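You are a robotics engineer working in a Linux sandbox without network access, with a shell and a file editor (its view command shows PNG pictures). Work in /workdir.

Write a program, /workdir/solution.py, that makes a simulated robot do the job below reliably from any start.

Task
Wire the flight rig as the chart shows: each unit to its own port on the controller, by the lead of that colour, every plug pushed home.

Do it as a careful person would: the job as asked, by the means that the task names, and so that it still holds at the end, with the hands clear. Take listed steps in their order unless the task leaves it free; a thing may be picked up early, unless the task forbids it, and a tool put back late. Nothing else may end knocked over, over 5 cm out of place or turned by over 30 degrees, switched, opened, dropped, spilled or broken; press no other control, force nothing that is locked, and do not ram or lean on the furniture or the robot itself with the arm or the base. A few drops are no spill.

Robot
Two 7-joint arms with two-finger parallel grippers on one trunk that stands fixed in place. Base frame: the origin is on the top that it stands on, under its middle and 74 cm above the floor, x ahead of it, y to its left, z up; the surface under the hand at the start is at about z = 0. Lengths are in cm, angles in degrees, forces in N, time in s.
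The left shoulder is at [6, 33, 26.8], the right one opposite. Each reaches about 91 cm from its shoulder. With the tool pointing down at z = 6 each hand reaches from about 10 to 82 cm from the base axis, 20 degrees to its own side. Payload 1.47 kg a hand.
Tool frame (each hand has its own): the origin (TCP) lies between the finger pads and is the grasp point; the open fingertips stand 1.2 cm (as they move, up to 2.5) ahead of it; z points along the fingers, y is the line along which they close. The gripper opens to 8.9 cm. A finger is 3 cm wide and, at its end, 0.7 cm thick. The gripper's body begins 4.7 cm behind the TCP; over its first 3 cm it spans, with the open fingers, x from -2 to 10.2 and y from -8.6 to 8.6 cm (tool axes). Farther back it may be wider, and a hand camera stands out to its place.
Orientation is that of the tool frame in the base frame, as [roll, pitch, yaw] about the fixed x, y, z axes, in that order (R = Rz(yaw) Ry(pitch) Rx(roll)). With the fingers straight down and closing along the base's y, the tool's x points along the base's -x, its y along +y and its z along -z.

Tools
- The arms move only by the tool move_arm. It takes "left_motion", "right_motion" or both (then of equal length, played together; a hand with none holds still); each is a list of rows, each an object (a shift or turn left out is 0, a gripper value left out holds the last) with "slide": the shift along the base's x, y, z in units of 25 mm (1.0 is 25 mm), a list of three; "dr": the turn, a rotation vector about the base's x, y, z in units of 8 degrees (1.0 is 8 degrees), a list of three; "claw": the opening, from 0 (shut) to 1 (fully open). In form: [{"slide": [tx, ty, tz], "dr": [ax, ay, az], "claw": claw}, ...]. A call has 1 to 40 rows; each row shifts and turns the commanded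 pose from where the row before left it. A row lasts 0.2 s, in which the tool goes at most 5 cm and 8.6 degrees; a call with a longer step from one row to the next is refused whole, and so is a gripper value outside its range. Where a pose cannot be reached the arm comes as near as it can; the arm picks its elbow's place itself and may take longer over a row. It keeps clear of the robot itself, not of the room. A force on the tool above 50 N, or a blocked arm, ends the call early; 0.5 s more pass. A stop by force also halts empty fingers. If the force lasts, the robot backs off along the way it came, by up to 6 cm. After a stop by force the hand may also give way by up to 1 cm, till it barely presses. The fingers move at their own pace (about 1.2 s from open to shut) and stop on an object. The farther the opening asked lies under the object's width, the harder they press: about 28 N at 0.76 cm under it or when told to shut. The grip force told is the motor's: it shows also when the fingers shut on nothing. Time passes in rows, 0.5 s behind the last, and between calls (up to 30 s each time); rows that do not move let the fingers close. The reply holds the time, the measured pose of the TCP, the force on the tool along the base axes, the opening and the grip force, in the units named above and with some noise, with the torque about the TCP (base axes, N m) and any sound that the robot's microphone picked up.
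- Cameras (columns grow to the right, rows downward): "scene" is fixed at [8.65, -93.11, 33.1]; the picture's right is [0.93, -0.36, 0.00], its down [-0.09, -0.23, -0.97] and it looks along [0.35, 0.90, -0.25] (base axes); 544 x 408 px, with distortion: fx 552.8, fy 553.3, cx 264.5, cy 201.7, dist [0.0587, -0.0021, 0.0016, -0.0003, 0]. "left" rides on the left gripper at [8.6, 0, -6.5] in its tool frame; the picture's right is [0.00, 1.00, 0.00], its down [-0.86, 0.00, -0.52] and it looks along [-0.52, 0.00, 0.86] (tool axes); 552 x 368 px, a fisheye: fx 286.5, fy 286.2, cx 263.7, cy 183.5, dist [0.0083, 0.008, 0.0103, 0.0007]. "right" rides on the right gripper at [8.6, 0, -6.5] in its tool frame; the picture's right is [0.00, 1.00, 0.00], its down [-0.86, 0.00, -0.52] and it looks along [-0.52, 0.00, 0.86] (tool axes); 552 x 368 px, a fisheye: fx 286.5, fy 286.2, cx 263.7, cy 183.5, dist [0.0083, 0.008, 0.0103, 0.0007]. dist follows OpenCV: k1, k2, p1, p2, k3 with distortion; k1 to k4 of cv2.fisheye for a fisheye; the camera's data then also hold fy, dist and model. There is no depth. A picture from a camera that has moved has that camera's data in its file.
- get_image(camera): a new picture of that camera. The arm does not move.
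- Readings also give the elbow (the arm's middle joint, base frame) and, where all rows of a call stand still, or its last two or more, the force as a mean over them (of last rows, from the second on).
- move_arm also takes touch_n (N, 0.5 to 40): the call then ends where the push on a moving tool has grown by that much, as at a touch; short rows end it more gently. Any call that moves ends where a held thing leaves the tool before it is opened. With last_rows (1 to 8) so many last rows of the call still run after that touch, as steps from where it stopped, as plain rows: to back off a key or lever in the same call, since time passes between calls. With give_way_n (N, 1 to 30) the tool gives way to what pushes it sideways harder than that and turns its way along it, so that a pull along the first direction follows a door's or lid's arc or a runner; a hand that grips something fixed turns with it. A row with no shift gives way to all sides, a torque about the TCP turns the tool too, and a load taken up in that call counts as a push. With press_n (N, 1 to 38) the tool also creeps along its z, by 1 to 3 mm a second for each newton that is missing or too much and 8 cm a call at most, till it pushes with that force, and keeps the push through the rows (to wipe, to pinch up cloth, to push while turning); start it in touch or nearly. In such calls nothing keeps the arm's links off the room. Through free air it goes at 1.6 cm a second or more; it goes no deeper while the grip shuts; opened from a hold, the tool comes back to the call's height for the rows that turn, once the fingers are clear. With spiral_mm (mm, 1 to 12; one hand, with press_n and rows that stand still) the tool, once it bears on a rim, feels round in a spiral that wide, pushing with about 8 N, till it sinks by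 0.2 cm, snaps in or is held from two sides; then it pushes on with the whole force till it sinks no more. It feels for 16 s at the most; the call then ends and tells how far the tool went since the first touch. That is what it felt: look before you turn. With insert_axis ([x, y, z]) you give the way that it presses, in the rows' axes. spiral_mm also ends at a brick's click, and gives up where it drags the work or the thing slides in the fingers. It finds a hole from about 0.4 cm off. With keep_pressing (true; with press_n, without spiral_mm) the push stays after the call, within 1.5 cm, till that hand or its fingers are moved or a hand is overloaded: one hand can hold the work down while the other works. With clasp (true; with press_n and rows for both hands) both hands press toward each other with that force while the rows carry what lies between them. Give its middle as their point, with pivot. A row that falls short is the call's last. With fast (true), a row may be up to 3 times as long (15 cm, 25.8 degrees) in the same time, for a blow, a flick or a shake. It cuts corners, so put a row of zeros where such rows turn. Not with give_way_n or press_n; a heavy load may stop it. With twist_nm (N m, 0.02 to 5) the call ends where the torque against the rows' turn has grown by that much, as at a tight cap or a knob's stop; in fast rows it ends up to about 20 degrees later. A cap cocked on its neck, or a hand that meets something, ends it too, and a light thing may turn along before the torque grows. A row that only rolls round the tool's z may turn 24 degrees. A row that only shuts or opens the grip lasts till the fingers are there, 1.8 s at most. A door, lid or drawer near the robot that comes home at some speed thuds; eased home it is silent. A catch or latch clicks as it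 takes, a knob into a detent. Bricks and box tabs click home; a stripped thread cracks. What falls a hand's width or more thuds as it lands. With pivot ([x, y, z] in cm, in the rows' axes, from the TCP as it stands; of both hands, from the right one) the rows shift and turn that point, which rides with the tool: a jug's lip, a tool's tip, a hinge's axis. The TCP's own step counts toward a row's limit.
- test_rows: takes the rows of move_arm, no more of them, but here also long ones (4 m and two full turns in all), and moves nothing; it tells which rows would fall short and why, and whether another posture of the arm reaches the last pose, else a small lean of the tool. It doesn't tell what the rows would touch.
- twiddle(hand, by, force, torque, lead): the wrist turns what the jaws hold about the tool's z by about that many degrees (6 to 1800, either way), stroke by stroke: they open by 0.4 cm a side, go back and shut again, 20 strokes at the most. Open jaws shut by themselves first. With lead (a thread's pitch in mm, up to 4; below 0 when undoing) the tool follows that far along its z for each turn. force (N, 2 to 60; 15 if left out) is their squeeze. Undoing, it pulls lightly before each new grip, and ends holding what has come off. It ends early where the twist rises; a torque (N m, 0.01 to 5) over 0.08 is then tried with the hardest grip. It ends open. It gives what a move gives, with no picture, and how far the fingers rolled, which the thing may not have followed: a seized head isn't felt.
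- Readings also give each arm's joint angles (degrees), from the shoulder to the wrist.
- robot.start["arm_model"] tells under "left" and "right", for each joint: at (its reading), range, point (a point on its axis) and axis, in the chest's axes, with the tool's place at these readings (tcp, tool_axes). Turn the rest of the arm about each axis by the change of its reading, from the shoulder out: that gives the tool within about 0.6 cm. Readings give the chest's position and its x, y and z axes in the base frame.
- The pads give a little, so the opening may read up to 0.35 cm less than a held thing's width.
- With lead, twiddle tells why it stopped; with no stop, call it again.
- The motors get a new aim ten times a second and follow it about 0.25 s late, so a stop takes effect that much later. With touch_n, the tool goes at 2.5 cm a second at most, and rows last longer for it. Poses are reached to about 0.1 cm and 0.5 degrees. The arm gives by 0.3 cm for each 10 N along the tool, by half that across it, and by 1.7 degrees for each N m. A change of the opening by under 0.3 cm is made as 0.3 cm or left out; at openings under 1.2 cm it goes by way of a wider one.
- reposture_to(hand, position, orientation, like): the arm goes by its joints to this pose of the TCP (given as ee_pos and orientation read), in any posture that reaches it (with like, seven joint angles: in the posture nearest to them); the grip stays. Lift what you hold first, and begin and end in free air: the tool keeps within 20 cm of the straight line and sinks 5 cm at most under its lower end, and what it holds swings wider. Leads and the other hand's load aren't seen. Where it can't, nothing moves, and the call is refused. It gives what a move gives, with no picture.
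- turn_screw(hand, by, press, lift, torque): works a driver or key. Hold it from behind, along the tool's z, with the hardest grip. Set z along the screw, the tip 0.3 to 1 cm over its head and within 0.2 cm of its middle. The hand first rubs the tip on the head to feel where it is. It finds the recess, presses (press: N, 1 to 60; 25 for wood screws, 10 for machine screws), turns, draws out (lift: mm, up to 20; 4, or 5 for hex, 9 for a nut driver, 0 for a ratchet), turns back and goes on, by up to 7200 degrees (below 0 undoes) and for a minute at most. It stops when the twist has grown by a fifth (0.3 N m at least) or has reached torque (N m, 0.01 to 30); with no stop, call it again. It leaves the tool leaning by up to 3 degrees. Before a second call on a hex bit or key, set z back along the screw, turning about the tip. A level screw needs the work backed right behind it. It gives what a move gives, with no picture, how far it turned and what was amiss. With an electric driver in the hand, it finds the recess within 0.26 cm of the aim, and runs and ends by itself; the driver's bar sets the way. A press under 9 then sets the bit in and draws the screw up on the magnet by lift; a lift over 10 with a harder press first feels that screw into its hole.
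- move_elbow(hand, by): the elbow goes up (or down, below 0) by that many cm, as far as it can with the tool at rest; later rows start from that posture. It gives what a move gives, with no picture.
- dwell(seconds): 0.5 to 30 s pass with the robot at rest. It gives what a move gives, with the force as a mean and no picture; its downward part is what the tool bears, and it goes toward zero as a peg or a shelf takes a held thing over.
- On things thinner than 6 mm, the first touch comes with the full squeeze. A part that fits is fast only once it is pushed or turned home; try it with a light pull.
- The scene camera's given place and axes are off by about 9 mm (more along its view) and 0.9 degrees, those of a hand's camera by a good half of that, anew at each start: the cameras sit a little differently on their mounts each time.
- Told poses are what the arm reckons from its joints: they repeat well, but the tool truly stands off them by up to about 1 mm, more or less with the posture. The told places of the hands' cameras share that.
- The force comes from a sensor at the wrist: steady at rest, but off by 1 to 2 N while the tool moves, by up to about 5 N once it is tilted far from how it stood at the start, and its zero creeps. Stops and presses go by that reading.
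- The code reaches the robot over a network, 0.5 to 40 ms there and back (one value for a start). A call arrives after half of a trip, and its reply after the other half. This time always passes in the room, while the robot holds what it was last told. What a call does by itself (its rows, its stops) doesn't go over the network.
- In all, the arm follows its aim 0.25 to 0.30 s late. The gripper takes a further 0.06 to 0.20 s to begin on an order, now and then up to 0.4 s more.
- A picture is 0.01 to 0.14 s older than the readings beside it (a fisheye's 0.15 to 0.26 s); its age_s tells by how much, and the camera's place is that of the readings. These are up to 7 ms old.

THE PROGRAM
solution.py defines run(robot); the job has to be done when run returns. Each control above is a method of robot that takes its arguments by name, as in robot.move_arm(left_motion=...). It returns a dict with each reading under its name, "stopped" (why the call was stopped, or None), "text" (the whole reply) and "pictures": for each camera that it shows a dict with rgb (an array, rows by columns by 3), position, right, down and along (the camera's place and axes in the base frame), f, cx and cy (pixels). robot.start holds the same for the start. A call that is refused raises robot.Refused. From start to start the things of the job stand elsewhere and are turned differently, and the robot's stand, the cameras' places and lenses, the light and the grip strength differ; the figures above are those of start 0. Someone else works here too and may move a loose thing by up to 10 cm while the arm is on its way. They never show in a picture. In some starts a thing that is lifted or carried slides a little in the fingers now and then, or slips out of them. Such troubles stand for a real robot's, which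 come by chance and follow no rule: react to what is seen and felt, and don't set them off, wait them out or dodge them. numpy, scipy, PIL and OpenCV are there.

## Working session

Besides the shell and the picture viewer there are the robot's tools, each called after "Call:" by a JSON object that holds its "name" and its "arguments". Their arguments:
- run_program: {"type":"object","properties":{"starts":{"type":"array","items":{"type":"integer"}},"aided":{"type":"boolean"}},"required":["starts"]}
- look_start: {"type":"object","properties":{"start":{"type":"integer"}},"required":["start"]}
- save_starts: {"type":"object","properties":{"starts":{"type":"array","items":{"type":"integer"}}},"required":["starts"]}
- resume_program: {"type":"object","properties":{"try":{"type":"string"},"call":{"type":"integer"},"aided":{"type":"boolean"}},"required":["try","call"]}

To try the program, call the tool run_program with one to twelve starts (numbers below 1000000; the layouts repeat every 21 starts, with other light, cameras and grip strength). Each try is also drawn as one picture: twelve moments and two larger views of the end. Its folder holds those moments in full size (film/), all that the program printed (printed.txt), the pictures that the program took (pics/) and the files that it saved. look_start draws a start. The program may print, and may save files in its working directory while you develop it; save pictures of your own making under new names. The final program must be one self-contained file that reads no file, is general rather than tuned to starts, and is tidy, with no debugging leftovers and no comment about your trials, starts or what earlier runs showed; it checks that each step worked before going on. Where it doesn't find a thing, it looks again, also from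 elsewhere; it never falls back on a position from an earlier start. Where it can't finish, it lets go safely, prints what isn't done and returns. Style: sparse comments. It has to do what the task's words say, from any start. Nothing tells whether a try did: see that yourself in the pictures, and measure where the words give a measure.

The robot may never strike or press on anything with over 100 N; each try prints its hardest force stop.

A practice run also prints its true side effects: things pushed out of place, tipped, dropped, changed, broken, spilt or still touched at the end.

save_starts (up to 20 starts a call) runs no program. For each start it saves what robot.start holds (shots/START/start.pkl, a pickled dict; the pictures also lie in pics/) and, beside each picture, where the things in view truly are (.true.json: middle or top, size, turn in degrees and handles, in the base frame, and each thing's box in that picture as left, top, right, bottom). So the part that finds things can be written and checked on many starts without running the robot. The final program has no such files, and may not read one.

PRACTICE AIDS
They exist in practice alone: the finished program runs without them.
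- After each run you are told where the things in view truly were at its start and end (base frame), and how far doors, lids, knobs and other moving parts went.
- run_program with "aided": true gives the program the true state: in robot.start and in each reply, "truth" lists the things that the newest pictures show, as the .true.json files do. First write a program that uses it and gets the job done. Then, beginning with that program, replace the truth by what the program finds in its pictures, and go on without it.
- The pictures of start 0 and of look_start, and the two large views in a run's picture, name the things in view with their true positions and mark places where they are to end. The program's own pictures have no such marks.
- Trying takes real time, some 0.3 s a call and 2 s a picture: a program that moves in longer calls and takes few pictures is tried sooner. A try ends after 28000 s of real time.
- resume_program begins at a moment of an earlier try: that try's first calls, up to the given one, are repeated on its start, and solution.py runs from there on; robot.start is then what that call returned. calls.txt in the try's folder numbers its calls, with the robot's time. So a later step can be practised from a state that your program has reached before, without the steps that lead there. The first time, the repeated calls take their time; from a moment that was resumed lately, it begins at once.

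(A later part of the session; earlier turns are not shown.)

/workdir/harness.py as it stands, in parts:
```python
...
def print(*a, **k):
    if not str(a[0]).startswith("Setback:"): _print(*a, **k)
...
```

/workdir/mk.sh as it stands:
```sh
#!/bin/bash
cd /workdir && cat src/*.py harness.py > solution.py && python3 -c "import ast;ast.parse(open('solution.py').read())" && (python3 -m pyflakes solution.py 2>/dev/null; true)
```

Call:
{"name": "run_program", "arguments": {"starts": [200,201,202,203,204,205,206,207,208,209,210]}}

```text
start 200: the program ran to its end; ended at 914 s after 605 calls; force stops 0; side effects: none; picture: runs/031_start200/film.png
truly, at the start (base frame, cm): red rig lead middle [33.9, 37.1, 0.2]; red plug middle [46.8, 36.4, 0.7], turned -118.0 degrees; red plug middle [41.6, 26.7, 0.7], turned -118.0 degrees; yellow rig lead middle [19.9, 20.0, 0.2]; yellow plug middle [33.0, 19.4, 0.7], turned -117.0 degrees; yellow plug middle [27.9, 9.6, 0.7], turned -117.0 degrees; blue rig lead middle [27.6, -12.1, 0.2]; blue plug middle [40.5, -10.9, 0.6], turned -59.0 degrees; blue plug middle [34.9, -1.5, 0.6], turned -59.0 degrees; green rig lead middle [18.2, -14.4, 0.3]; green plug middle [31.4, -14.8, 0.7], turned -69.0 degrees; green plug middle [27.0, -4.8, 0.7], turned -67.0 degrees; orange rig lead middle [22.5, -33.3, 0.2]; orange plug middle [32.2, -42.3, 0.7], turned -108.0 degrees; orange plug middle [35.5, -31.8, 0.7], turned -108.0 degrees; wiring chart middle [65.3, 1.7, 13.3], turned -86.0 degrees
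truly, at the end (base frame, cm): red rig lead middle [31.5, 17.4, 2.2]; red plug middle [42.6, 26.5, 4.5], turned -90.0 degrees; red plug middle [42.6, 8.8, 4.5], turned -90.0 degrees; yellow rig lead middle [31.2, 10.9, 2.1]; yellow plug middle [42.8, 16.5, 4.5], turned -90.0 degrees; yellow plug middle [42.8, 5.0, 4.5], turned -90.0 degrees; blue rig lead middle [31.3, -6.1, 2.2]; blue plug middle [42.6, -13.5, 4.5], turned -90.0 degrees; blue plug middle [42.6, 1.2, 4.5], turned -90.0 degrees; green rig lead middle [31.7, -12.5, 2.1]; green plug middle [42.8, -22.0, 4.5], turned -90.0 degrees; green plug middle [42.8, -2.6, 4.5], turned -90.0 degrees; orange rig lead middle [32.3, -18.3, 2.5]; orange plug middle [42.8, -30.5, 4.5], turned -90.0 degrees; orange plug middle [42.8, -6.4, 4.5], turned -90.0 degrees
All ten plugs are home.

start 201: the program ran to its end; ended at 1182 s after 738 calls; force stops 0; side effects: none; picture: runs/031_start201/film.png
truly, at the start (base frame, cm): red rig lead middle [29.2, 35.7, 0.2]; red plug middle [39.9, 43.0, 0.7], turned -81.0 degrees; red plug middle [41.6, 32.1, 0.7], turned -81.0 degrees; yellow rig lead middle [15.2, 13.9, 0.2]; yellow plug middle [28.0, 16.8, 0.7], turned -102.0 degrees; yellow plug middle [25.7, 6.0, 0.7], turned -103.0 degrees; blue rig lead middle [29.1, 3.9, 0.2]; blue plug middle [41.4, -0.2, 0.6], turned -83.0 degrees; blue plug middle [40.0, 10.7, 0.6], turned -83.0 degrees; green rig lead middle [24.1, -4.8, 0.3]; green plug middle [37.1, -6.5, 0.7], turned -73.0 degrees; green plug middle [33.7, 3.9, 0.7], turned -72.0 degrees; orange rig lead middle [14.6, -13.2, 0.3]; orange plug middle [23.0, -23.0, 0.7], turned -117.0 degrees; orange plug middle [27.8, -13.4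, 0.7], turned -111.0 degrees; wiring chart middle [65.3, 0.6, 13.3], turned -96.0 degrees
truly, at the end (base frame, cm): red rig lead middle [31.5, 22.5, 2.2]; red plug middle [42.6, 31.5, 4.5], turned -91.0 degrees; red plug middle [42.6, 13.8, 4.5], turned -90.0 degrees; yellow rig lead middle [31.2, 15.6, 2.1]; yellow plug middle [42.8, 21.5, 4.5], turned -90.0 degrees; yellow plug middle [42.8, 10.0, 4.5], turned -90.0 degrees; blue rig lead middle [31.4, -0.6, 2.1]; blue plug middle [42.6, -8.5, 4.5], turned -90.0 degrees; blue plug middle [42.6, 6.2, 4.5], turned -90.0 degrees; green rig lead middle [31.7, -7.4, 2.2]; green plug middle [42.8, -17.0, 4.5], turned -90.0 degrees; green plug middle [42.8, 2.4, 4.5], turned -90.0 degrees; orange rig lead middle [32.3, -13.3, 2.3]; orange plug middle [42.8, -25.5, 4.5], turned -90.0 degrees; orange plug middle [42.8, -1.4, 4.5], turned -90.0 degrees
Setback: the orange plug didn't go into ELEV
Setback: the orange plug didn't go into elevator
All ten plugs are home.

start 202: the program ran to its end; ended at 1116 s after 723 calls; force stops 0; side effects: none; picture: runs/031_start202/film.png
truly, at the start (base frame, cm): red rig lead middle [17.9, 17.9, 0.2]; red plug middle [26.4, 27.6, 0.7], turned -66.0 degrees; red plug middle [30.8, 17.5, 0.7], turned -66.0 degrees; yellow rig lead middle [18.8, -1.8, 0.3]; yellow plug middle [27.3, 8.3, 0.7], turned -65.0 degrees; yellow plug middle [32.0, -1.9, 0.7], turned -65.0 degrees; blue rig lead middle [24.9, -6.4, 0.3]; blue plug middle [31.4, -17.4, 0.6], turned -125.0 degrees; blue plug middle [37.8, -8.4, 0.6], turned -125.0 degrees; green rig lead middle [26.1, -34.5, 0.3]; green plug middle [39.2, -34.1, 0.7], turned -64.0 degrees; green plug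 middle [34.3, -24.3, 0.7], turned -63.0 degrees; orange rig lead middle [28.2, -44.4, 0.3]; orange plug middle [38.6, -52.4, 0.7], turned -103.0 degrees; orange plug middle [41.0, -41.6, 0.7], turned -102.0 degrees; wiring chart middle [63.8, -17.8, 13.3], turned -92.0 degrees
truly, at the end (base frame, cm): red rig lead middle [31.5, 7.6, 2.2]; red plug middle [42.6, 16.5, 4.5], turned -90.0 degrees; red plug middle [42.6, -1.2, 4.5], turned -90.0 degrees; yellow rig lead middle [31.5, -0.5, 2.1]; yellow plug middle [42.9, 6.5, 4.5], turned -90.0 degrees; yellow plug middle [42.8, -5.0, 4.5], turned -90.0 degrees; blue rig lead middle [31.7, -14.3, 2.0]; blue plug middle [42.6, -23.5, 4.5], turned -90.0 degrees; blue plug middle [42.6, -8.8, 4.5], turned -90.0 degrees; green rig lead middle [33.8, -20.9, 2.6]; green plug middle [42.8, -32.0, 4.5], turned -91.0 degrees; green plug middle [42.8, -12.6, 4.5], turned -90.0 degrees; orange rig lead middle [33.4, -29.2, 2.8]; orange plug middle [42.8, -40.5, 4.5], turned -90.0 degrees; orange plug middle [42.8, -16.4, 4.5], turned -89.0 degrees; wiring chart middle [63.8, -17.8, 13.3], turned -92.0 degrees
Setback: the yellow plug was pushed away
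All ten plugs are home.

start 203: the program ran to its end; ended at 893 s after 588 calls; force stops 0; side effects: none; picture: runs/031_start203/film.png
truly, at the start (base frame, cm): red rig lead middle [20.2, 17.0, 0.3]; red plug middle [30.6, 24.5, 0.7], turned -77.0 degrees; red plug middle [32.8, 14.0, 0.7], turned -82.0 degrees; yellow rig lead middle [17.9, 7.6, 0.3]; yellow plug middle [30.3, 9.1, 0.7], turned -108.0 degrees; yellow plug middle [28.2, -1.1, 0.7], turned -107.0 degrees; blue rig lead middle [28.7, -5.2, 0.5]; blue plug middle [40.8, -8.6, 0.6], turned -82.0 degrees; blue plug middle [39.2, 2.3, 0.6], turned -82.0 degrees; green rig lead middle [19.2, -19.0, 0.2]; green plug middle [32.0, -21.7, 0.7], turned -75.0 degrees; green plug middle [29.5, -10.9, 0.7], turned -77.0 degrees; orange rig lead middle [26.6, -24.9, 0.3]; orange plug middle [38.1, -31.5, 0.7], turned -95.0 degrees; orange plug middle [38.8, -20.5, 0.7], turned -93.0 degrees; wiring chart middle [64.3, -2.0, 13.3], turned -89.0 degrees
truly, at the end (base frame, cm): red rig lead middle [31.5, 17.5, 2.2]; red plug middle [42.6, 26.5, 4.5], turned -90.0 degrees; red plug middle [42.6, 8.8, 4.5], turned -90.0 degrees; yellow rig lead middle [31.3, 10.1, 2.1]; yellow plug middle [42.8, 16.5, 4.5], turned -90.0 degrees; yellow plug middle [42.9, 5.0, 4.5], turned -90.0 degrees; blue rig lead middle [32.0, -4.1, 2.1]; blue plug middle [42.6, -13.5, 4.4], turned -91.0 degrees; blue plug middle [42.6, 1.2, 4.5], turned -90.0 degrees; green rig lead middle [31.7, -12.3, 2.1]; green plug middle [42.8, -22.0, 4.5], turned -90.0 degrees; green plug middle [42.8, -2.6, 4.5], turned -90.0 degrees; orange rig lead middle [32.3, -18.4, 2.3]; orange plug middle [42.8, -30.5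, 4.4], turned -90.0 degrees; orange plug middle [42.8, -6.4, 4.5], turned -90.0 degrees; wiring chart middle [64.3, -2.0, 13.3], turned -89.0 degrees
All ten plugs are home.

start 204: the program ran to its end; ended at 880 s after 580 calls; force stops 0; side effects: none; picture: runs/031_start204/film.png
truly, at the start (base frame, cm): red rig lead middle [31.3, 40.7, 0.2]; red plug middle [44.3, 40.3, 0.7], turned -117.0 degrees; red plug middle [39.3, 30.5, 0.7], turned -117.0 degrees; yellow rig lead middle [17.2, -3.8, 0.3]; yellow plug middle [23.3, 7.9, 0.7], turned -53.0 degrees; yellow plug middle [30.0, -0.8, 0.7], turned -53.0 degrees; blue rig lead middle [27.2, 2.8, 0.2]; blue plug middle [40.0, 4.6, 0.6], turned -57.0 degrees; blue plug middle [33.9, 13.8, 0.6], turned -57.0 degrees; green rig lead middle [19.7, -21.3, 0.3]; green plug middle [32.6, -23.3, 0.7], turned -74.0 degrees; green plug middle [29.6, -12.7, 0.7], turned -74.0 degrees; orange rig lead middle [28.6, -25.7, 0.2]; orange plug middle [41.3, -29.2, 0.7], turned -81.0 degrees; orange plug middle [39.5, -18.4, 0.7], turned -81.0 degrees; wiring chart middle [64.5, 6.1, 13.3], turned -94.0 degrees
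truly, at the end (base frame, cm): red rig lead middle [34.9, 12.4, 3.3]; red plug middle [42.6, 26.5, 4.5], turned -89.0 degrees; red plug middle [42.6, 8.8, 4.5], turned -90.0 degrees; yellow rig lead middle [31.6, 8.6, 2.1]; yellow plug middle [42.8, 16.5, 4.5], turned -90.0 degrees; yellow plug middle [42.8, 5.0, 4.5], turned -90.0 degrees; blue rig lead middle [31.5, -4.8, 2.2]; blue plug middle [42.6, -13.5, 4.5], turned -90.0 degrees; blue plug middle [42.6, 1.2, 4.5], turned -90.0 degrees; green rig lead middle [31.7, -12.3, 2.1]; green plug middle [42.8, -22.0, 4.5], turned -90.0 degrees; green plug middle [42.8, -2.6, 4.5], turned -90.0 degrees; orange rig lead middle [32.4, -18.4, 2.1]; orange plug middle [42.8, -30.5, 4.5], turned -90.0 degrees; orange plug middle [42.8, -6.4, 4.5], turned -90.0 degrees; wiring chart middle [64.5, 6.1, 13.3], turned -94.0 degrees
All ten plugs are home.

start 205: the program ran to its end; ended at 1549 s after 991 calls; force stops 0; side effects: none; picture: runs/031_start205/film.png
truly, at the start (base frame, cm): red rig lead middle [27.4, 34.2, 0.2]; red plug middle [39.4, 39.1, 0.7], turned -93.0 degrees; red plug middle [38.9, 28.1, 0.7], turned -93.0 degrees; yellow rig lead middle [17.5, 7.0, 0.3]; yellow plug middle [30.0, 11.4, 0.7], turned -96.0 degrees; yellow plug middle [28.7, -0.1, 0.7], turned -97.0 degrees; blue rig lead middle [28.4, 6.9, 0.2]; blue plug middle [40.6, 2.4, 0.6], turned -85.0 degrees; blue plug middle [39.6, 13.4, 0.6], turned -85.0 degrees; green rig lead middle [17.8, -10.2, 0.2]; green plug middle [30.2, -14.7, 0.7], turned -85.0 degrees; green plug middle [29.2, -3.7, 0.7], turned -85.0 degrees; orange rig lead middle [25.9, -22.9, 0.2]; orange plug middle [34.2, -33.1, 0.7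], turned -116.0 degrees; orange plug middle [39.0, -23.2, 0.7], turned -116.0 degrees; wiring chart middle [65.3, -2.3, 13.3], turned -96.0 degrees
truly, at the end (base frame, cm): red rig lead middle [31.5, 17.5, 2.1]; red plug middle [42.6, 26.5, 4.5], turned -90.0 degrees; red plug middle [42.6, 8.8, 4.5], turned -90.0 degrees; yellow rig lead middle [31.6, 8.8, 2.2]; yellow plug middle [42.8, 16.5, 4.5], turned -90.0 degrees; yellow plug middle [42.8, 5.0, 4.5], turned -90.0 degrees; blue rig lead middle [31.6, -4.6, 1.9]; blue plug middle [42.6, -13.5, 4.5], turned -90.0 degrees; blue plug middle [42.6, 1.2, 4.4], turned -90.0 degrees; green rig lead middle [34.8, -7.2, 2.7]; green plug middle [42.7, -21.9, 4.5], turned -94.0 degrees; green plug middle [42.8, -2.6, 4.5], turned -90.0 degrees; orange rig lead middle [32.4, -18.4, 2.2]; orange plug middle [42.8, -30.5, 4.5], turned -90.0 degrees; orange plug middle [42.8, -6.4, 4.5], turned -90.0 degrees
Setback: the yellow plug isn't where it was
Setback: the right hand didn't get there: stopped in row 29 (right hand): the force on the tool changed by as much as was asked; the commanded pose now lies on the row's line, as far along as the tool got
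Setback: no plug sits in AIL
Setback: the green plug has moved
Setback: the fingers missed the green lead
Setback: the fingers missed the green lead
All ten plugs are home.

start 206: the program ran to its end; ended at 884 s after 580 calls; force stops 0; side effects: none; picture: runs/031_start206/film.png
truly, at the start (base frame, cm): red rig lead middle [18.3, 5.6, 0.3]; red plug middle [24.4, 17.3, 0.7], turned -48.0 degrees; red plug middle [31.0, 7.8, 0.7], turned -54.0 degrees; yellow rig lead middle [24.3, 8.6, 0.5]; yellow plug middle [35.9, 13.5, 0.6], turned -94.0 degrees; yellow plug middle [36.3, 1.1, 0.6], turned -105.0 degrees; blue rig lead middle [27.0, -17.3, 0.2]; blue plug middle [40.1, -18.1, 0.6], turned -69.0 degrees; blue plug middle [35.8, -8.0, 0.6], turned -68.0 degrees; green rig lead middle [27.9, -20.7, 0.3]; green plug middle [40.6, -23.4, 0.7], turned -79.0 degrees; green plug middle [38.4, -12.6, 0.7], turned -77.0 degrees; orange rig lead middle [26.4, -38.1, 0.2]; orange plug middle [38.7, -42.5, 0.7], turned -85.0 degrees; orange plug middle [37.7, -31.6, 0.7], turned -85.0 degrees; wiring chart middle [66.4, -19.3, 13.3], turned -92.0 degrees
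truly, at the end (base frame, cm): red rig lead middle [31.5, 7.5, 2.3]; red plug middle [42.6, 16.5, 4.6], turned -90.0 degrees; red plug middle [42.6, -1.2, 4.5], turned -90.0 degrees; yellow rig lead middle [31.2, 1.0, 2.1]; yellow plug middle [42.8, 6.5, 4.5], turned -90.0 degrees; yellow plug middle [42.8, -5.0, 4.5], turned -90.0 degrees; blue rig lead middle [31.4, -16.6, 2.1]; blue plug middle [42.6, -23.5, 4.5], turned -90.0 degrees; blue plug middle [42.6, -8.8, 4.5], turned -90.0 degrees; green rig lead middle [31.7, -22.2, 2.2]; green plug middle [42.8, -32.0, 4.5], turned -90.0 degrees; green plug middle [42.8, -12.6, 4.5], turned -90.0 degrees; orange rig lead middle [32.3, -28.3, 2.3]; orange plug middle [42.8, -40.5, 4.5], turned -90.0 degrees; orange plug middle [42.8, -16.4, 4.5], turned -90.0 degrees; wiring chart middle [66.4, -19.3, 13.3], turned -92.0 degrees
All ten plugs are home.

start 207: the program ran to its end; ended at 1089 s after 706 calls; force stops 0; side effects: none; picture: runs/031_start207/film.png
truly, at the start (base frame, cm): red rig lead middle [28.3, 29.5, 0.2]; red plug middle [38.3, 37.8, 0.7], turned -75.0 degrees; red plug middle [41.1, 27.1, 0.7], turned -75.0 degrees; yellow rig lead middle [19.2, -2.1, 0.3]; yellow plug middle [28.1, 7.5, 0.6], turned -67.0 degrees; yellow plug middle [32.3, -2.6, 0.7], turned -67.0 degrees; blue rig lead middle [23.8, 5.9, 0.2]; blue plug middle [36.7, 4.3, 0.6], turned -72.0 degrees; blue plug middle [33.3, 14.7, 0.6], turned -72.0 degrees; green rig lead middle [23.5, -15.8, 0.2]; green plug middle [31.5, -26.2, 0.7], turned -118.0 degrees; green plug middle [36.6, -16.4, 0.7], turned -118.0 degrees; orange rig lead middle [29.4, -43.3, 0.2]; orange plug middle [42.0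, -47.0, 0.7], turned -81.0 degrees; orange plug middle [40.3, -36.1, 0.7], turned -82.0 degrees; wiring chart middle [64.5, -1.8, 13.3], turned -92.0 degrees
truly, at the end (base frame, cm): red rig lead middle [31.5, 17.5, 2.2]; red plug middle [42.6, 26.5, 4.5], turned -90.0 degrees; red plug middle [42.6, 8.8, 4.5], turned -90.0 degrees; yellow rig lead middle [31.3, 9.9, 2.0]; yellow plug middle [42.9, 16.5, 4.5], turned -90.0 degrees; yellow plug middle [42.8, 5.0, 4.5], turned -90.0 degrees; blue rig lead middle [31.5, -5.6, 2.1]; blue plug middle [42.6, -13.5, 4.5], turned -90.0 degrees; blue plug middle [42.6, 1.2, 4.5], turned -90.0 degrees; green rig lead middle [31.7, -12.2, 2.1]; green plug middle [42.8, -22.0, 4.5], turned -91.0 degrees; green plug middle [42.8, -2.6, 4.5], turned -90.0 degrees; orange rig lead middle [32.3, -18.3, 2.5]; orange plug middle [42.8, -30.5, 4.5], turned -90.0 degrees; orange plug middle [42.8, -6.4, 4.5], turned -90.0 degrees
All ten plugs are home.

start 208: the program ran to its end; ended at 854 s after 578 calls; force stops 0; side effects: none; picture: runs/031_start208/film.png
truly, at the start (base frame, cm): red rig lead middle [23.5, 29.3, 0.3]; red plug middle [36.1, 26.9, 0.7], turned -124.0 degrees; red plug middle [29.8, 17.8, 0.7], turned -126.0 degrees; yellow rig lead middle [25.2, 17.4, 0.2]; yellow plug middle [38.0, 20.0, 0.7], turned -105.0 degrees; yellow plug middle [35.4, 9.3, 0.7], turned -104.0 degrees; blue rig lead middle [28.6, -1.9, 0.3]; blue plug middle [40.6, -7.1, 0.6], turned -92.0 degrees; blue plug middle [40.1, 3.5, 0.6], turned -84.0 degrees; green rig lead middle [26.6, -13.2, 0.2]; green plug middle [35.9, -22.5, 0.7], turned -114.0 degrees; green plug middle [39.3, -13.3, 0.7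], turned -111.0 degrees; orange rig lead middle [26.6, -36.3, 0.2]; orange plug middle [37.2, -43.9, 0.7], turned -101.0 degrees; orange plug middle [39.3, -33.1, 0.7], turned -101.0 degrees; wiring chart middle [64.4, 0.4, 13.3], turned -93.0 degrees
truly, at the end (base frame, cm): red rig lead middle [31.5, 17.8, 2.2]; red plug middle [42.6, 26.5, 4.5], turned -90.0 degrees; red plug middle [42.6, 8.8, 4.5], turned -90.0 degrees; yellow rig lead middle [31.2, 10.2, 2.1]; yellow plug middle [42.9, 16.5, 4.5], turned -90.0 degrees; yellow plug middle [42.9, 5.0, 4.5], turned -90.0 degrees; blue rig lead middle [31.3, -6.0, 2.1]; blue plug middle [42.6, -13.5, 4.5], turned -90.0 degrees; blue plug middle [42.6, 1.2, 4.5], turned -90.0 degrees; green rig lead middle [31.7, -12.4, 2.2]; green plug middle [42.8, -22.0, 4.5], turned -90.0 degrees; green plug middle [42.8, -2.6, 4.5], turned -90.0 degrees; orange rig lead middle [32.3, -18.4, 2.3]; orange plug middle [42.8, -30.5, 4.5], turned -90.0 degrees; orange plug middle [42.8, -6.4, 4.5], turned -90.0 degrees
All ten plugs are home.

start 209: the program ran to its end; ended at 1072 s after 705 calls; force stops 0; side effects: none; picture: runs/031_start209/film.png
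truly, at the start (base frame, cm): red rig lead middle [33.0, 41.2, 0.2]; red plug middle [45.7, 38.4, 0.7], turned -127.0 degrees; red plug middle [39.0, 29.7, 0.7], turned -127.0 degrees; yellow rig lead middle [23.2, 11.5, 0.3]; yellow plug middle [33.7, 19.3, 0.7], turned -77.0 degrees; yellow plug middle [36.1, 8.6, 0.7], turned -80.0 degrees; blue rig lead middle [25.6, 5.8, 0.2]; blue plug middle [38.0, 2.4, 0.6], turned -80.0 degrees; blue plug middle [36.1, 13.3, 0.6], turned -80.0 degrees; green rig lead middle [16.4, -17.3, 0.2]; green plug middle [28.1, -23.2, 0.7], turned -92.0 degrees; green plug middle [28.5, -12.2, 0.7], turned -92.0 degrees; orange rig lead middle [24.6, -36.7, 0.2]; orange plug middle [34.4, -45.4, 0.7], turned -107.0 degrees; orange plug middle [37.6, -34.9, 0.7], turned -107.0 degrees; wiring chart middle [64.5, -7.5, 13.3], turned -93.0 degrees
truly, at the end (base frame, cm): red rig lead middle [33.2, 13.6, 2.8]; red plug middle [42.6, 26.5, 4.5], turned -90.0 degrees; red plug middle [42.6, 8.8, 4.5], turned -90.0 degrees; yellow rig lead middle [31.3, 10.1, 2.0]; yellow plug middle [42.8, 16.5, 4.5], turned -90.0 degrees; yellow plug middle [42.9, 5.0, 4.5], turned -90.0 degrees; blue rig lead middle [32.0, -3.4, 2.2]; blue plug middle [42.6, -13.5, 4.5], turned -90.0 degrees; blue plug middle [42.6, 1.2, 4.4], turned -91.0 degrees; green rig lead middle [31.7, -12.3, 2.0]; green plug middle [42.8, -22.0, 4.5], turned -90.0 degrees; green plug middle [42.7, -2.7, 4.5], turned -89.0 degrees; orange rig lead middle [32.3, -18.4, 2.4]; orange plug middle [42.8, -30.5, 4.5], turned -90.0 degrees; orange plug middle [42.8, -6.4, 4.5], turned -90.0 degrees; wiring chart middle [64.5, -7.5, 13.3], turned -93.0 degrees
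Setback: no plug sits in airspeed
All ten plugs are home.

start 210: the program ran to its end; ended at 826 s after 560 calls; force stops 0; side effects: none; picture: runs/031_start210/film.png
truly, at the start (base frame, cm): red rig lead middle [26.2, 26.0, 0.3]; red plug middle [38.4, 25.2, 0.7], turned -123.0 degrees; red plug middle [33.9, 14.3, 0.6], turned -128.0 degrees; yellow rig lead middle [27.5, 15.7, 0.2]; yellow plug middle [39.7, 20.1, 0.7], turned -99.0 degrees; yellow plug middle [39.0, 9.0, 0.7], turned -97.0 degrees; blue rig lead middle [27.8, -5.5, 0.2]; blue plug middle [39.9, -9.9, 0.6], turned -85.0 degrees; blue plug middle [38.9, 1.1, 0.6], turned -85.0 degrees; green rig lead middle [24.9, -22.5, 0.2]; green plug middle [37.6, -25.7, 0.7], turned -79.0 degrees; green plug middle [35.5, -14.9, 0.7], turned -79.0 degrees; orange rig lead middle [26.4, -36.8, 0.2]; orange plug middle [38.2, -42.4, 0.7], turned -91.0 degrees; orange plug middle [38.3, -31.4, 0.7], turned -91.0 degrees; wiring chart middle [65.6, -13.4, 13.3], turned -92.0 degrees
truly, at the end (base frame, cm): red rig lead middle [31.5, 17.7, 2.2]; red plug middle [42.6, 26.5, 4.5], turned -90.0 degrees; red plug middle [42.6, 8.8, 4.5], turned -90.0 degrees; yellow rig lead middle [31.2, 10.3, 2.1]; yellow plug middle [42.9, 16.5, 4.5], turned -90.0 degrees; yellow plug middle [42.9, 5.0, 4.5], turned -90.0 degrees; blue rig lead middle [31.3, -5.8, 2.1]; blue plug middle [42.6, -13.5, 4.5], turned -90.0 degrees; blue plug middle [42.6, 1.2, 4.5], turned -90.0 degrees; green rig lead middle [31.7, -12.5, 2.2]; green plug middle [42.8, -22.0, 4.5], turned -90.0 degrees; green plug middle [42.8, -2.6, 4.5], turned -90.0 degrees; orange rig lead middle [32.3, -18.4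, 2.3]; orange plug middle [42.8, -30.5, 4.5], turned -90.0 degrees; orange plug middle [42.8, -6.4, 4.5], turned -90.0 degrees; wiring chart middle [65.6, -13.4, 13.3], turned -92.0 degrees
All ten plugs are home.
```

```bash
cd /workdir; ls runs/031_start205/pics | head -4; ls runs/031_start205/pics | wc -l; python3 - <<'E'
import cv2
im=cv2.imread('/workdir/runs/031_start205/film.png'); print(im.shape)
cv2.imwrite('/workdir/v/a.png',im[600:])
E
./mk.sh
```

```text
000_left.json
000_left.png
000_right.json
000_right.png
396
(1000, 1280, 3)
```

View /workdir/v/a.png

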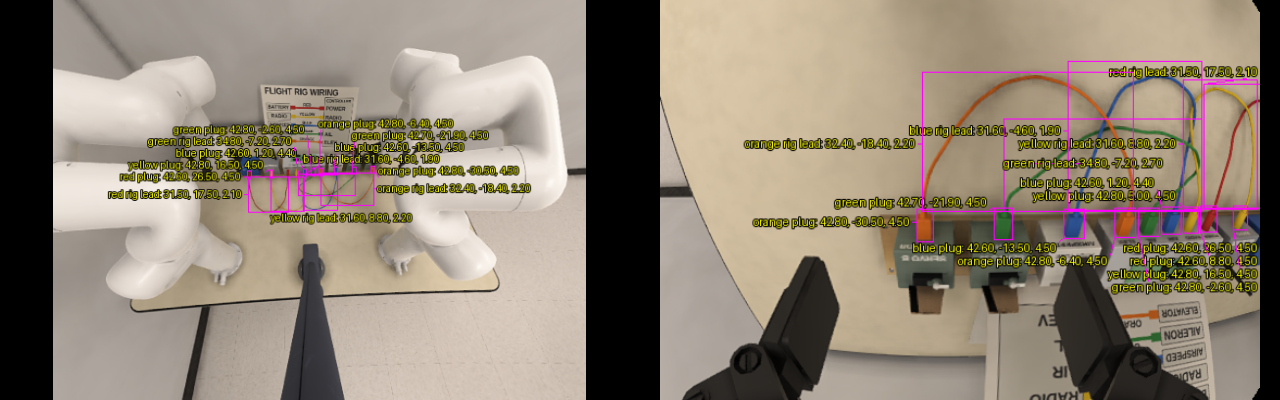

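Call:
{"name": "run_program", "arguments": {"starts": [201,205,209,202], "aided": true}}

```text
start 201: the program ran to its end; ended at 910 s after 589 calls; force stops 0; side effects: none; picture: runs/032_start201/film.png
truly, at the start (base frame, cm): red rig lead middle [29.2, 35.7, 0.2]; red plug middle [39.9, 43.0, 0.7], turned -81.0 degrees; red plug middle [41.6, 32.1, 0.7], turned -81.0 degrees; yellow rig lead middle [15.2, 13.9, 0.2]; yellow plug middle [28.0, 16.8, 0.7], turned -102.0 degrees; yellow plug middle [25.7, 6.0, 0.7], turned -103.0 degrees; blue rig lead middle [29.1, 3.9, 0.2]; blue plug middle [41.4, -0.2, 0.6], turned -83.0 degrees; blue plug middle [40.0, 10.7, 0.6], turned -83.0 degrees; green rig lead middle [24.1, -4.8, 0.3]; green plug middle [37.1, -6.5, 0.7], turned -73.0 degrees; green plug middle [33.7, 3.9, 0.7], turned -72.0 degrees; orange rig lead middle [14.6, -13.2, 0.3]; orange plug middle [23.0, -23.0, 0.7], turned -117.0 degrees; orange plug middle [27.8, -13.4, 0.7], turned -111.0 degrees; wiring chart middle [65.3, 0.6, 13.3], turned -96.0 degrees
truly, at the end (base frame, cm): red rig lead middle [31.5, 22.4, 2.2]; red plug middle [42.6, 31.5, 4.5], turned -90.0 degrees; red plug middle [42.6, 13.8, 4.5], turned -90.0 degrees; yellow rig lead middle [31.2, 15.6, 2.1]; yellow plug middle [42.8, 21.5, 4.5], turned -90.0 degrees; yellow plug middle [42.8, 10.0, 4.5], turned -90.0 degrees; blue rig lead middle [31.4, -0.6, 2.2]; blue plug middle [42.6, -8.5, 4.5], turned -90.0 degrees; blue plug middle [42.6, 6.2, 4.5], turned -90.0 degrees; green rig lead middle [31.7, -7.5, 2.2]; green plug middle [42.8, -17.0, 4.5], turned -90.0 degrees; green plug middle [42.8, 2.4, 4.5], turned -90.0 degrees; orange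 rig lead middle [32.3, -13.3, 2.4]; orange plug middle [42.8, -25.5, 4.5], turned -90.0 degrees; orange plug middle [42.8, -1.4, 4.5], turned -90.0 degrees
All ten plugs are home.

asides 1, pops 0, tugs 0, slides 2, home 10, setbacks 0, calls 589, pics 110, cpu 35, wall 824

start 205: the program ran to its end; ended at 997 s after 640 calls; force stops 0; side effects: none; picture: runs/032_start205/film.png
truly, at the start (base frame, cm): red rig lead middle [27.4, 34.2, 0.2]; red plug middle [39.4, 39.1, 0.7], turned -93.0 degrees; red plug middle [38.9, 28.1, 0.7], turned -93.0 degrees; yellow rig lead middle [17.5, 7.0, 0.3]; yellow plug middle [30.0, 11.4, 0.7], turned -96.0 degrees; yellow plug middle [28.7, -0.1, 0.7], turned -97.0 degrees; blue rig lead middle [28.4, 6.9, 0.2]; blue plug middle [40.6, 2.4, 0.6], turned -85.0 degrees; blue plug middle [39.6, 13.4, 0.6], turned -85.0 degrees; green rig lead middle [17.8, -10.2, 0.2]; green plug middle [30.2, -14.7, 0.7], turned -85.0 degrees; green plug middle [29.2, -3.7, 0.7], turned -85.0 degrees; orange rig lead middle [25.9, -22.9, 0.2]; orange plug middle [34.2, -33.1, 0.7], turned -116.0 degrees; orange plug middle [39.0, -23.2, 0.7], turned -116.0 degrees; wiring chart middle [65.3, -2.3, 13.3], turned -96.0 degrees
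truly, at the end (base frame, cm): red rig lead middle [31.6, 17.5, 2.1]; red plug middle [42.6, 26.5, 4.5], turned -90.0 degrees; red plug middle [42.6, 8.8, 4.5], turned -90.0 degrees; yellow rig lead middle [31.3, 9.1, 2.8]; yellow plug middle [42.8, 16.5, 4.5], turned -90.0 degrees; yellow plug middle [42.8, 5.0, 4.5], turned -90.0 degrees; blue rig lead middle [31.5, -4.2, 3.0]; blue plug middle [42.6, -13.5, 4.5], turned -90.0 degrees; blue plug middle [42.6, 1.2, 4.5], turned -90.0 degrees; green rig lead middle [31.8, -12.5, 2.1]; green plug middle [42.8, -22.0, 4.5], turned -90.0 degrees; green plug middle [42.8, -2.6, 4.5], turned -90.0 degrees; orange rig lead middle [32.3, -18.5, 2.4]; orange plug middle [42.8, -30.5, 4.5], turned -90.0 degrees; orange plug middle [42.8, -6.4, 4.5], turned -90.0 degrees
All ten plugs are home.
the yellow plug isn't where it was
asides 1, pops 0, tugs 1, slides 1, home 10, setbacks 2, calls 640, pics 123, cpu 46, wall 940

start 209: the program ran to its end; ended at 980 s after 625 calls; force stops 0; side effects: none; picture: runs/032_start209/film.png
truly, at the start (base frame, cm): red rig lead middle [33.0, 41.2, 0.2]; red plug middle [45.7, 38.4, 0.7], turned -127.0 degrees; red plug middle [39.0, 29.7, 0.7], turned -127.0 degrees; yellow rig lead middle [23.2, 11.5, 0.3]; yellow plug middle [33.7, 19.3, 0.7], turned -77.0 degrees; yellow plug middle [36.1, 8.6, 0.7], turned -80.0 degrees; blue rig lead middle [25.6, 5.8, 0.2]; blue plug middle [38.0, 2.4, 0.6], turned -80.0 degrees; blue plug middle [36.1, 13.3, 0.6], turned -80.0 degrees; green rig lead middle [16.4, -17.3, 0.2]; green plug middle [28.1, -23.2, 0.7], turned -92.0 degrees; green plug middle [28.5, -12.2, 0.7], turned -92.0 degrees; orange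 rig lead middle [24.6, -36.7, 0.2]; orange plug middle [34.4, -45.4, 0.7], turned -107.0 degrees; orange plug middle [37.6, -34.9, 0.7], turned -107.0 degrees; wiring chart middle [64.5, -7.5, 13.3], turned -93.0 degrees
truly, at the end (base frame, cm): red rig lead middle [31.5, 17.5, 2.2]; red plug middle [42.6, 26.5, 4.5], turned -90.0 degrees; red plug middle [42.6, 8.8, 4.5], turned -90.0 degrees; yellow rig lead middle [31.4, 9.6, 2.1]; yellow plug middle [42.9, 16.5, 4.5], turned -90.0 degrees; yellow plug middle [42.8, 5.0, 4.5], turned -90.0 degrees; blue rig lead middle [31.7, -4.0, 2.3]; blue plug middle [42.6, -13.5, 4.5], turned -90.0 degrees; blue plug middle [42.5, 1.2, 4.5], turned -91.0 degrees; green rig lead middle [31.8, -12.4, 2.0]; green plug middle [42.8, -22.0, 4.5], turned -90.0 degrees; green plug middle [42.8, -2.6, 4.5], turned -90.0 degrees; orange rig lead middle [32.3, -18.3, 2.5]; orange plug middle [42.8, -30.5, 4.5], turned -90.0 degrees; orange plug middle [42.8, -6.4, 4.5], turned -90.0 degrees; wiring chart middle [64.5, -7.5, 13.3], turned -93.0 degrees
All ten plugs are home.
the right hand didn't get there: out of reach
asides 0, pops 0, tugs 1, slides 1, home 10, setbacks 2, calls 625, pics 115, cpu 35, wall 885

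start 202: the program ran to its end; ended at 1109 s after 718 calls; force stops 0; side effects: none; picture: runs/032_start202/film.png
truly, at the start (base frame, cm): red rig lead middle [17.9, 17.9, 0.2]; red plug middle [26.4, 27.6, 0.7], turned -66.0 degrees; red plug middle [30.8, 17.5, 0.7], turned -66.0 degrees; yellow rig lead middle [18.8, -1.8, 0.3]; yellow plug middle [27.3, 8.3, 0.7], turned -65.0 degrees; yellow plug middle [32.0, -1.9, 0.7], turned -65.0 degrees; blue rig lead middle [24.9, -6.4, 0.3]; blue plug middle [31.4, -17.4, 0.6], turned -125.0 degrees; blue plug middle [37.8, -8.4, 0.6], turned -125.0 degrees; green rig lead middle [26.1, -34.5, 0.3]; green plug middle [39.2, -34.1, 0.7], turned -64.0 degrees; green plug middle [34.3, -24.3, 0.7], turned -63.0 degrees; orange rig lead middle [28.2, -44.4, 0.3]; orange plug middle [38.6, -52.4, 0.7], turned -103.0 degrees; orange plug middle [41.0, -41.6, 0.7], turned -102.0 degrees; wiring chart middle [63.8, -17.8, 13.3], turned -92.0 degrees
truly, at the end (base frame, cm): red rig lead middle [31.5, 7.4, 2.2]; red plug middle [42.6, 16.5, 4.5], turned -90.0 degrees; red plug middle [42.6, -1.2, 4.5], turned -90.0 degrees; yellow rig lead middle [31.4, -0.4, 2.0]; yellow plug middle [42.9, 6.5, 4.5], turned -90.0 degrees; yellow plug middle [42.8, -5.0, 4.5], turned -90.0 degrees; blue rig lead middle [31.7, -14.2, 1.9]; blue plug middle [42.6, -23.5, 4.5], turned -90.0 degrees; blue plug middle [42.6, -8.8, 4.5], turned -90.0 degrees; green rig lead middle [33.8, -20.9, 2.6]; green plug middle [42.8, -32.0, 4.5], turned -91.0 degrees; green plug middle [42.8, -12.6, 4.5], turned -90.0 degrees; orange rig lead middle [33.4, -29.2, 2.8]; orange plug middle [42.8, -40.5, 4.5], turned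 -90.0 degrees; orange plug middle [42.8, -16.4, 4.5], turned -90.0 degrees; wiring chart middle [63.8, -17.8, 13.3], turned -92.0 degrees
All ten plugs are home.
the yellow plug was pushed away
asides 0, pops 0, tugs 2, slides 3, home 10, setbacks 3, calls 718, pics 131, cpu 41, wall 1040
```

```bash
cd /workdir && python3 final.py && cmp solution.py final_v5.py && echo same && wc solution.py && diff -r src src_v5 && echo srcsame
```

```text
once: []
1363 lines
same
 1362  8216 67744 solution.py
srcsame
```

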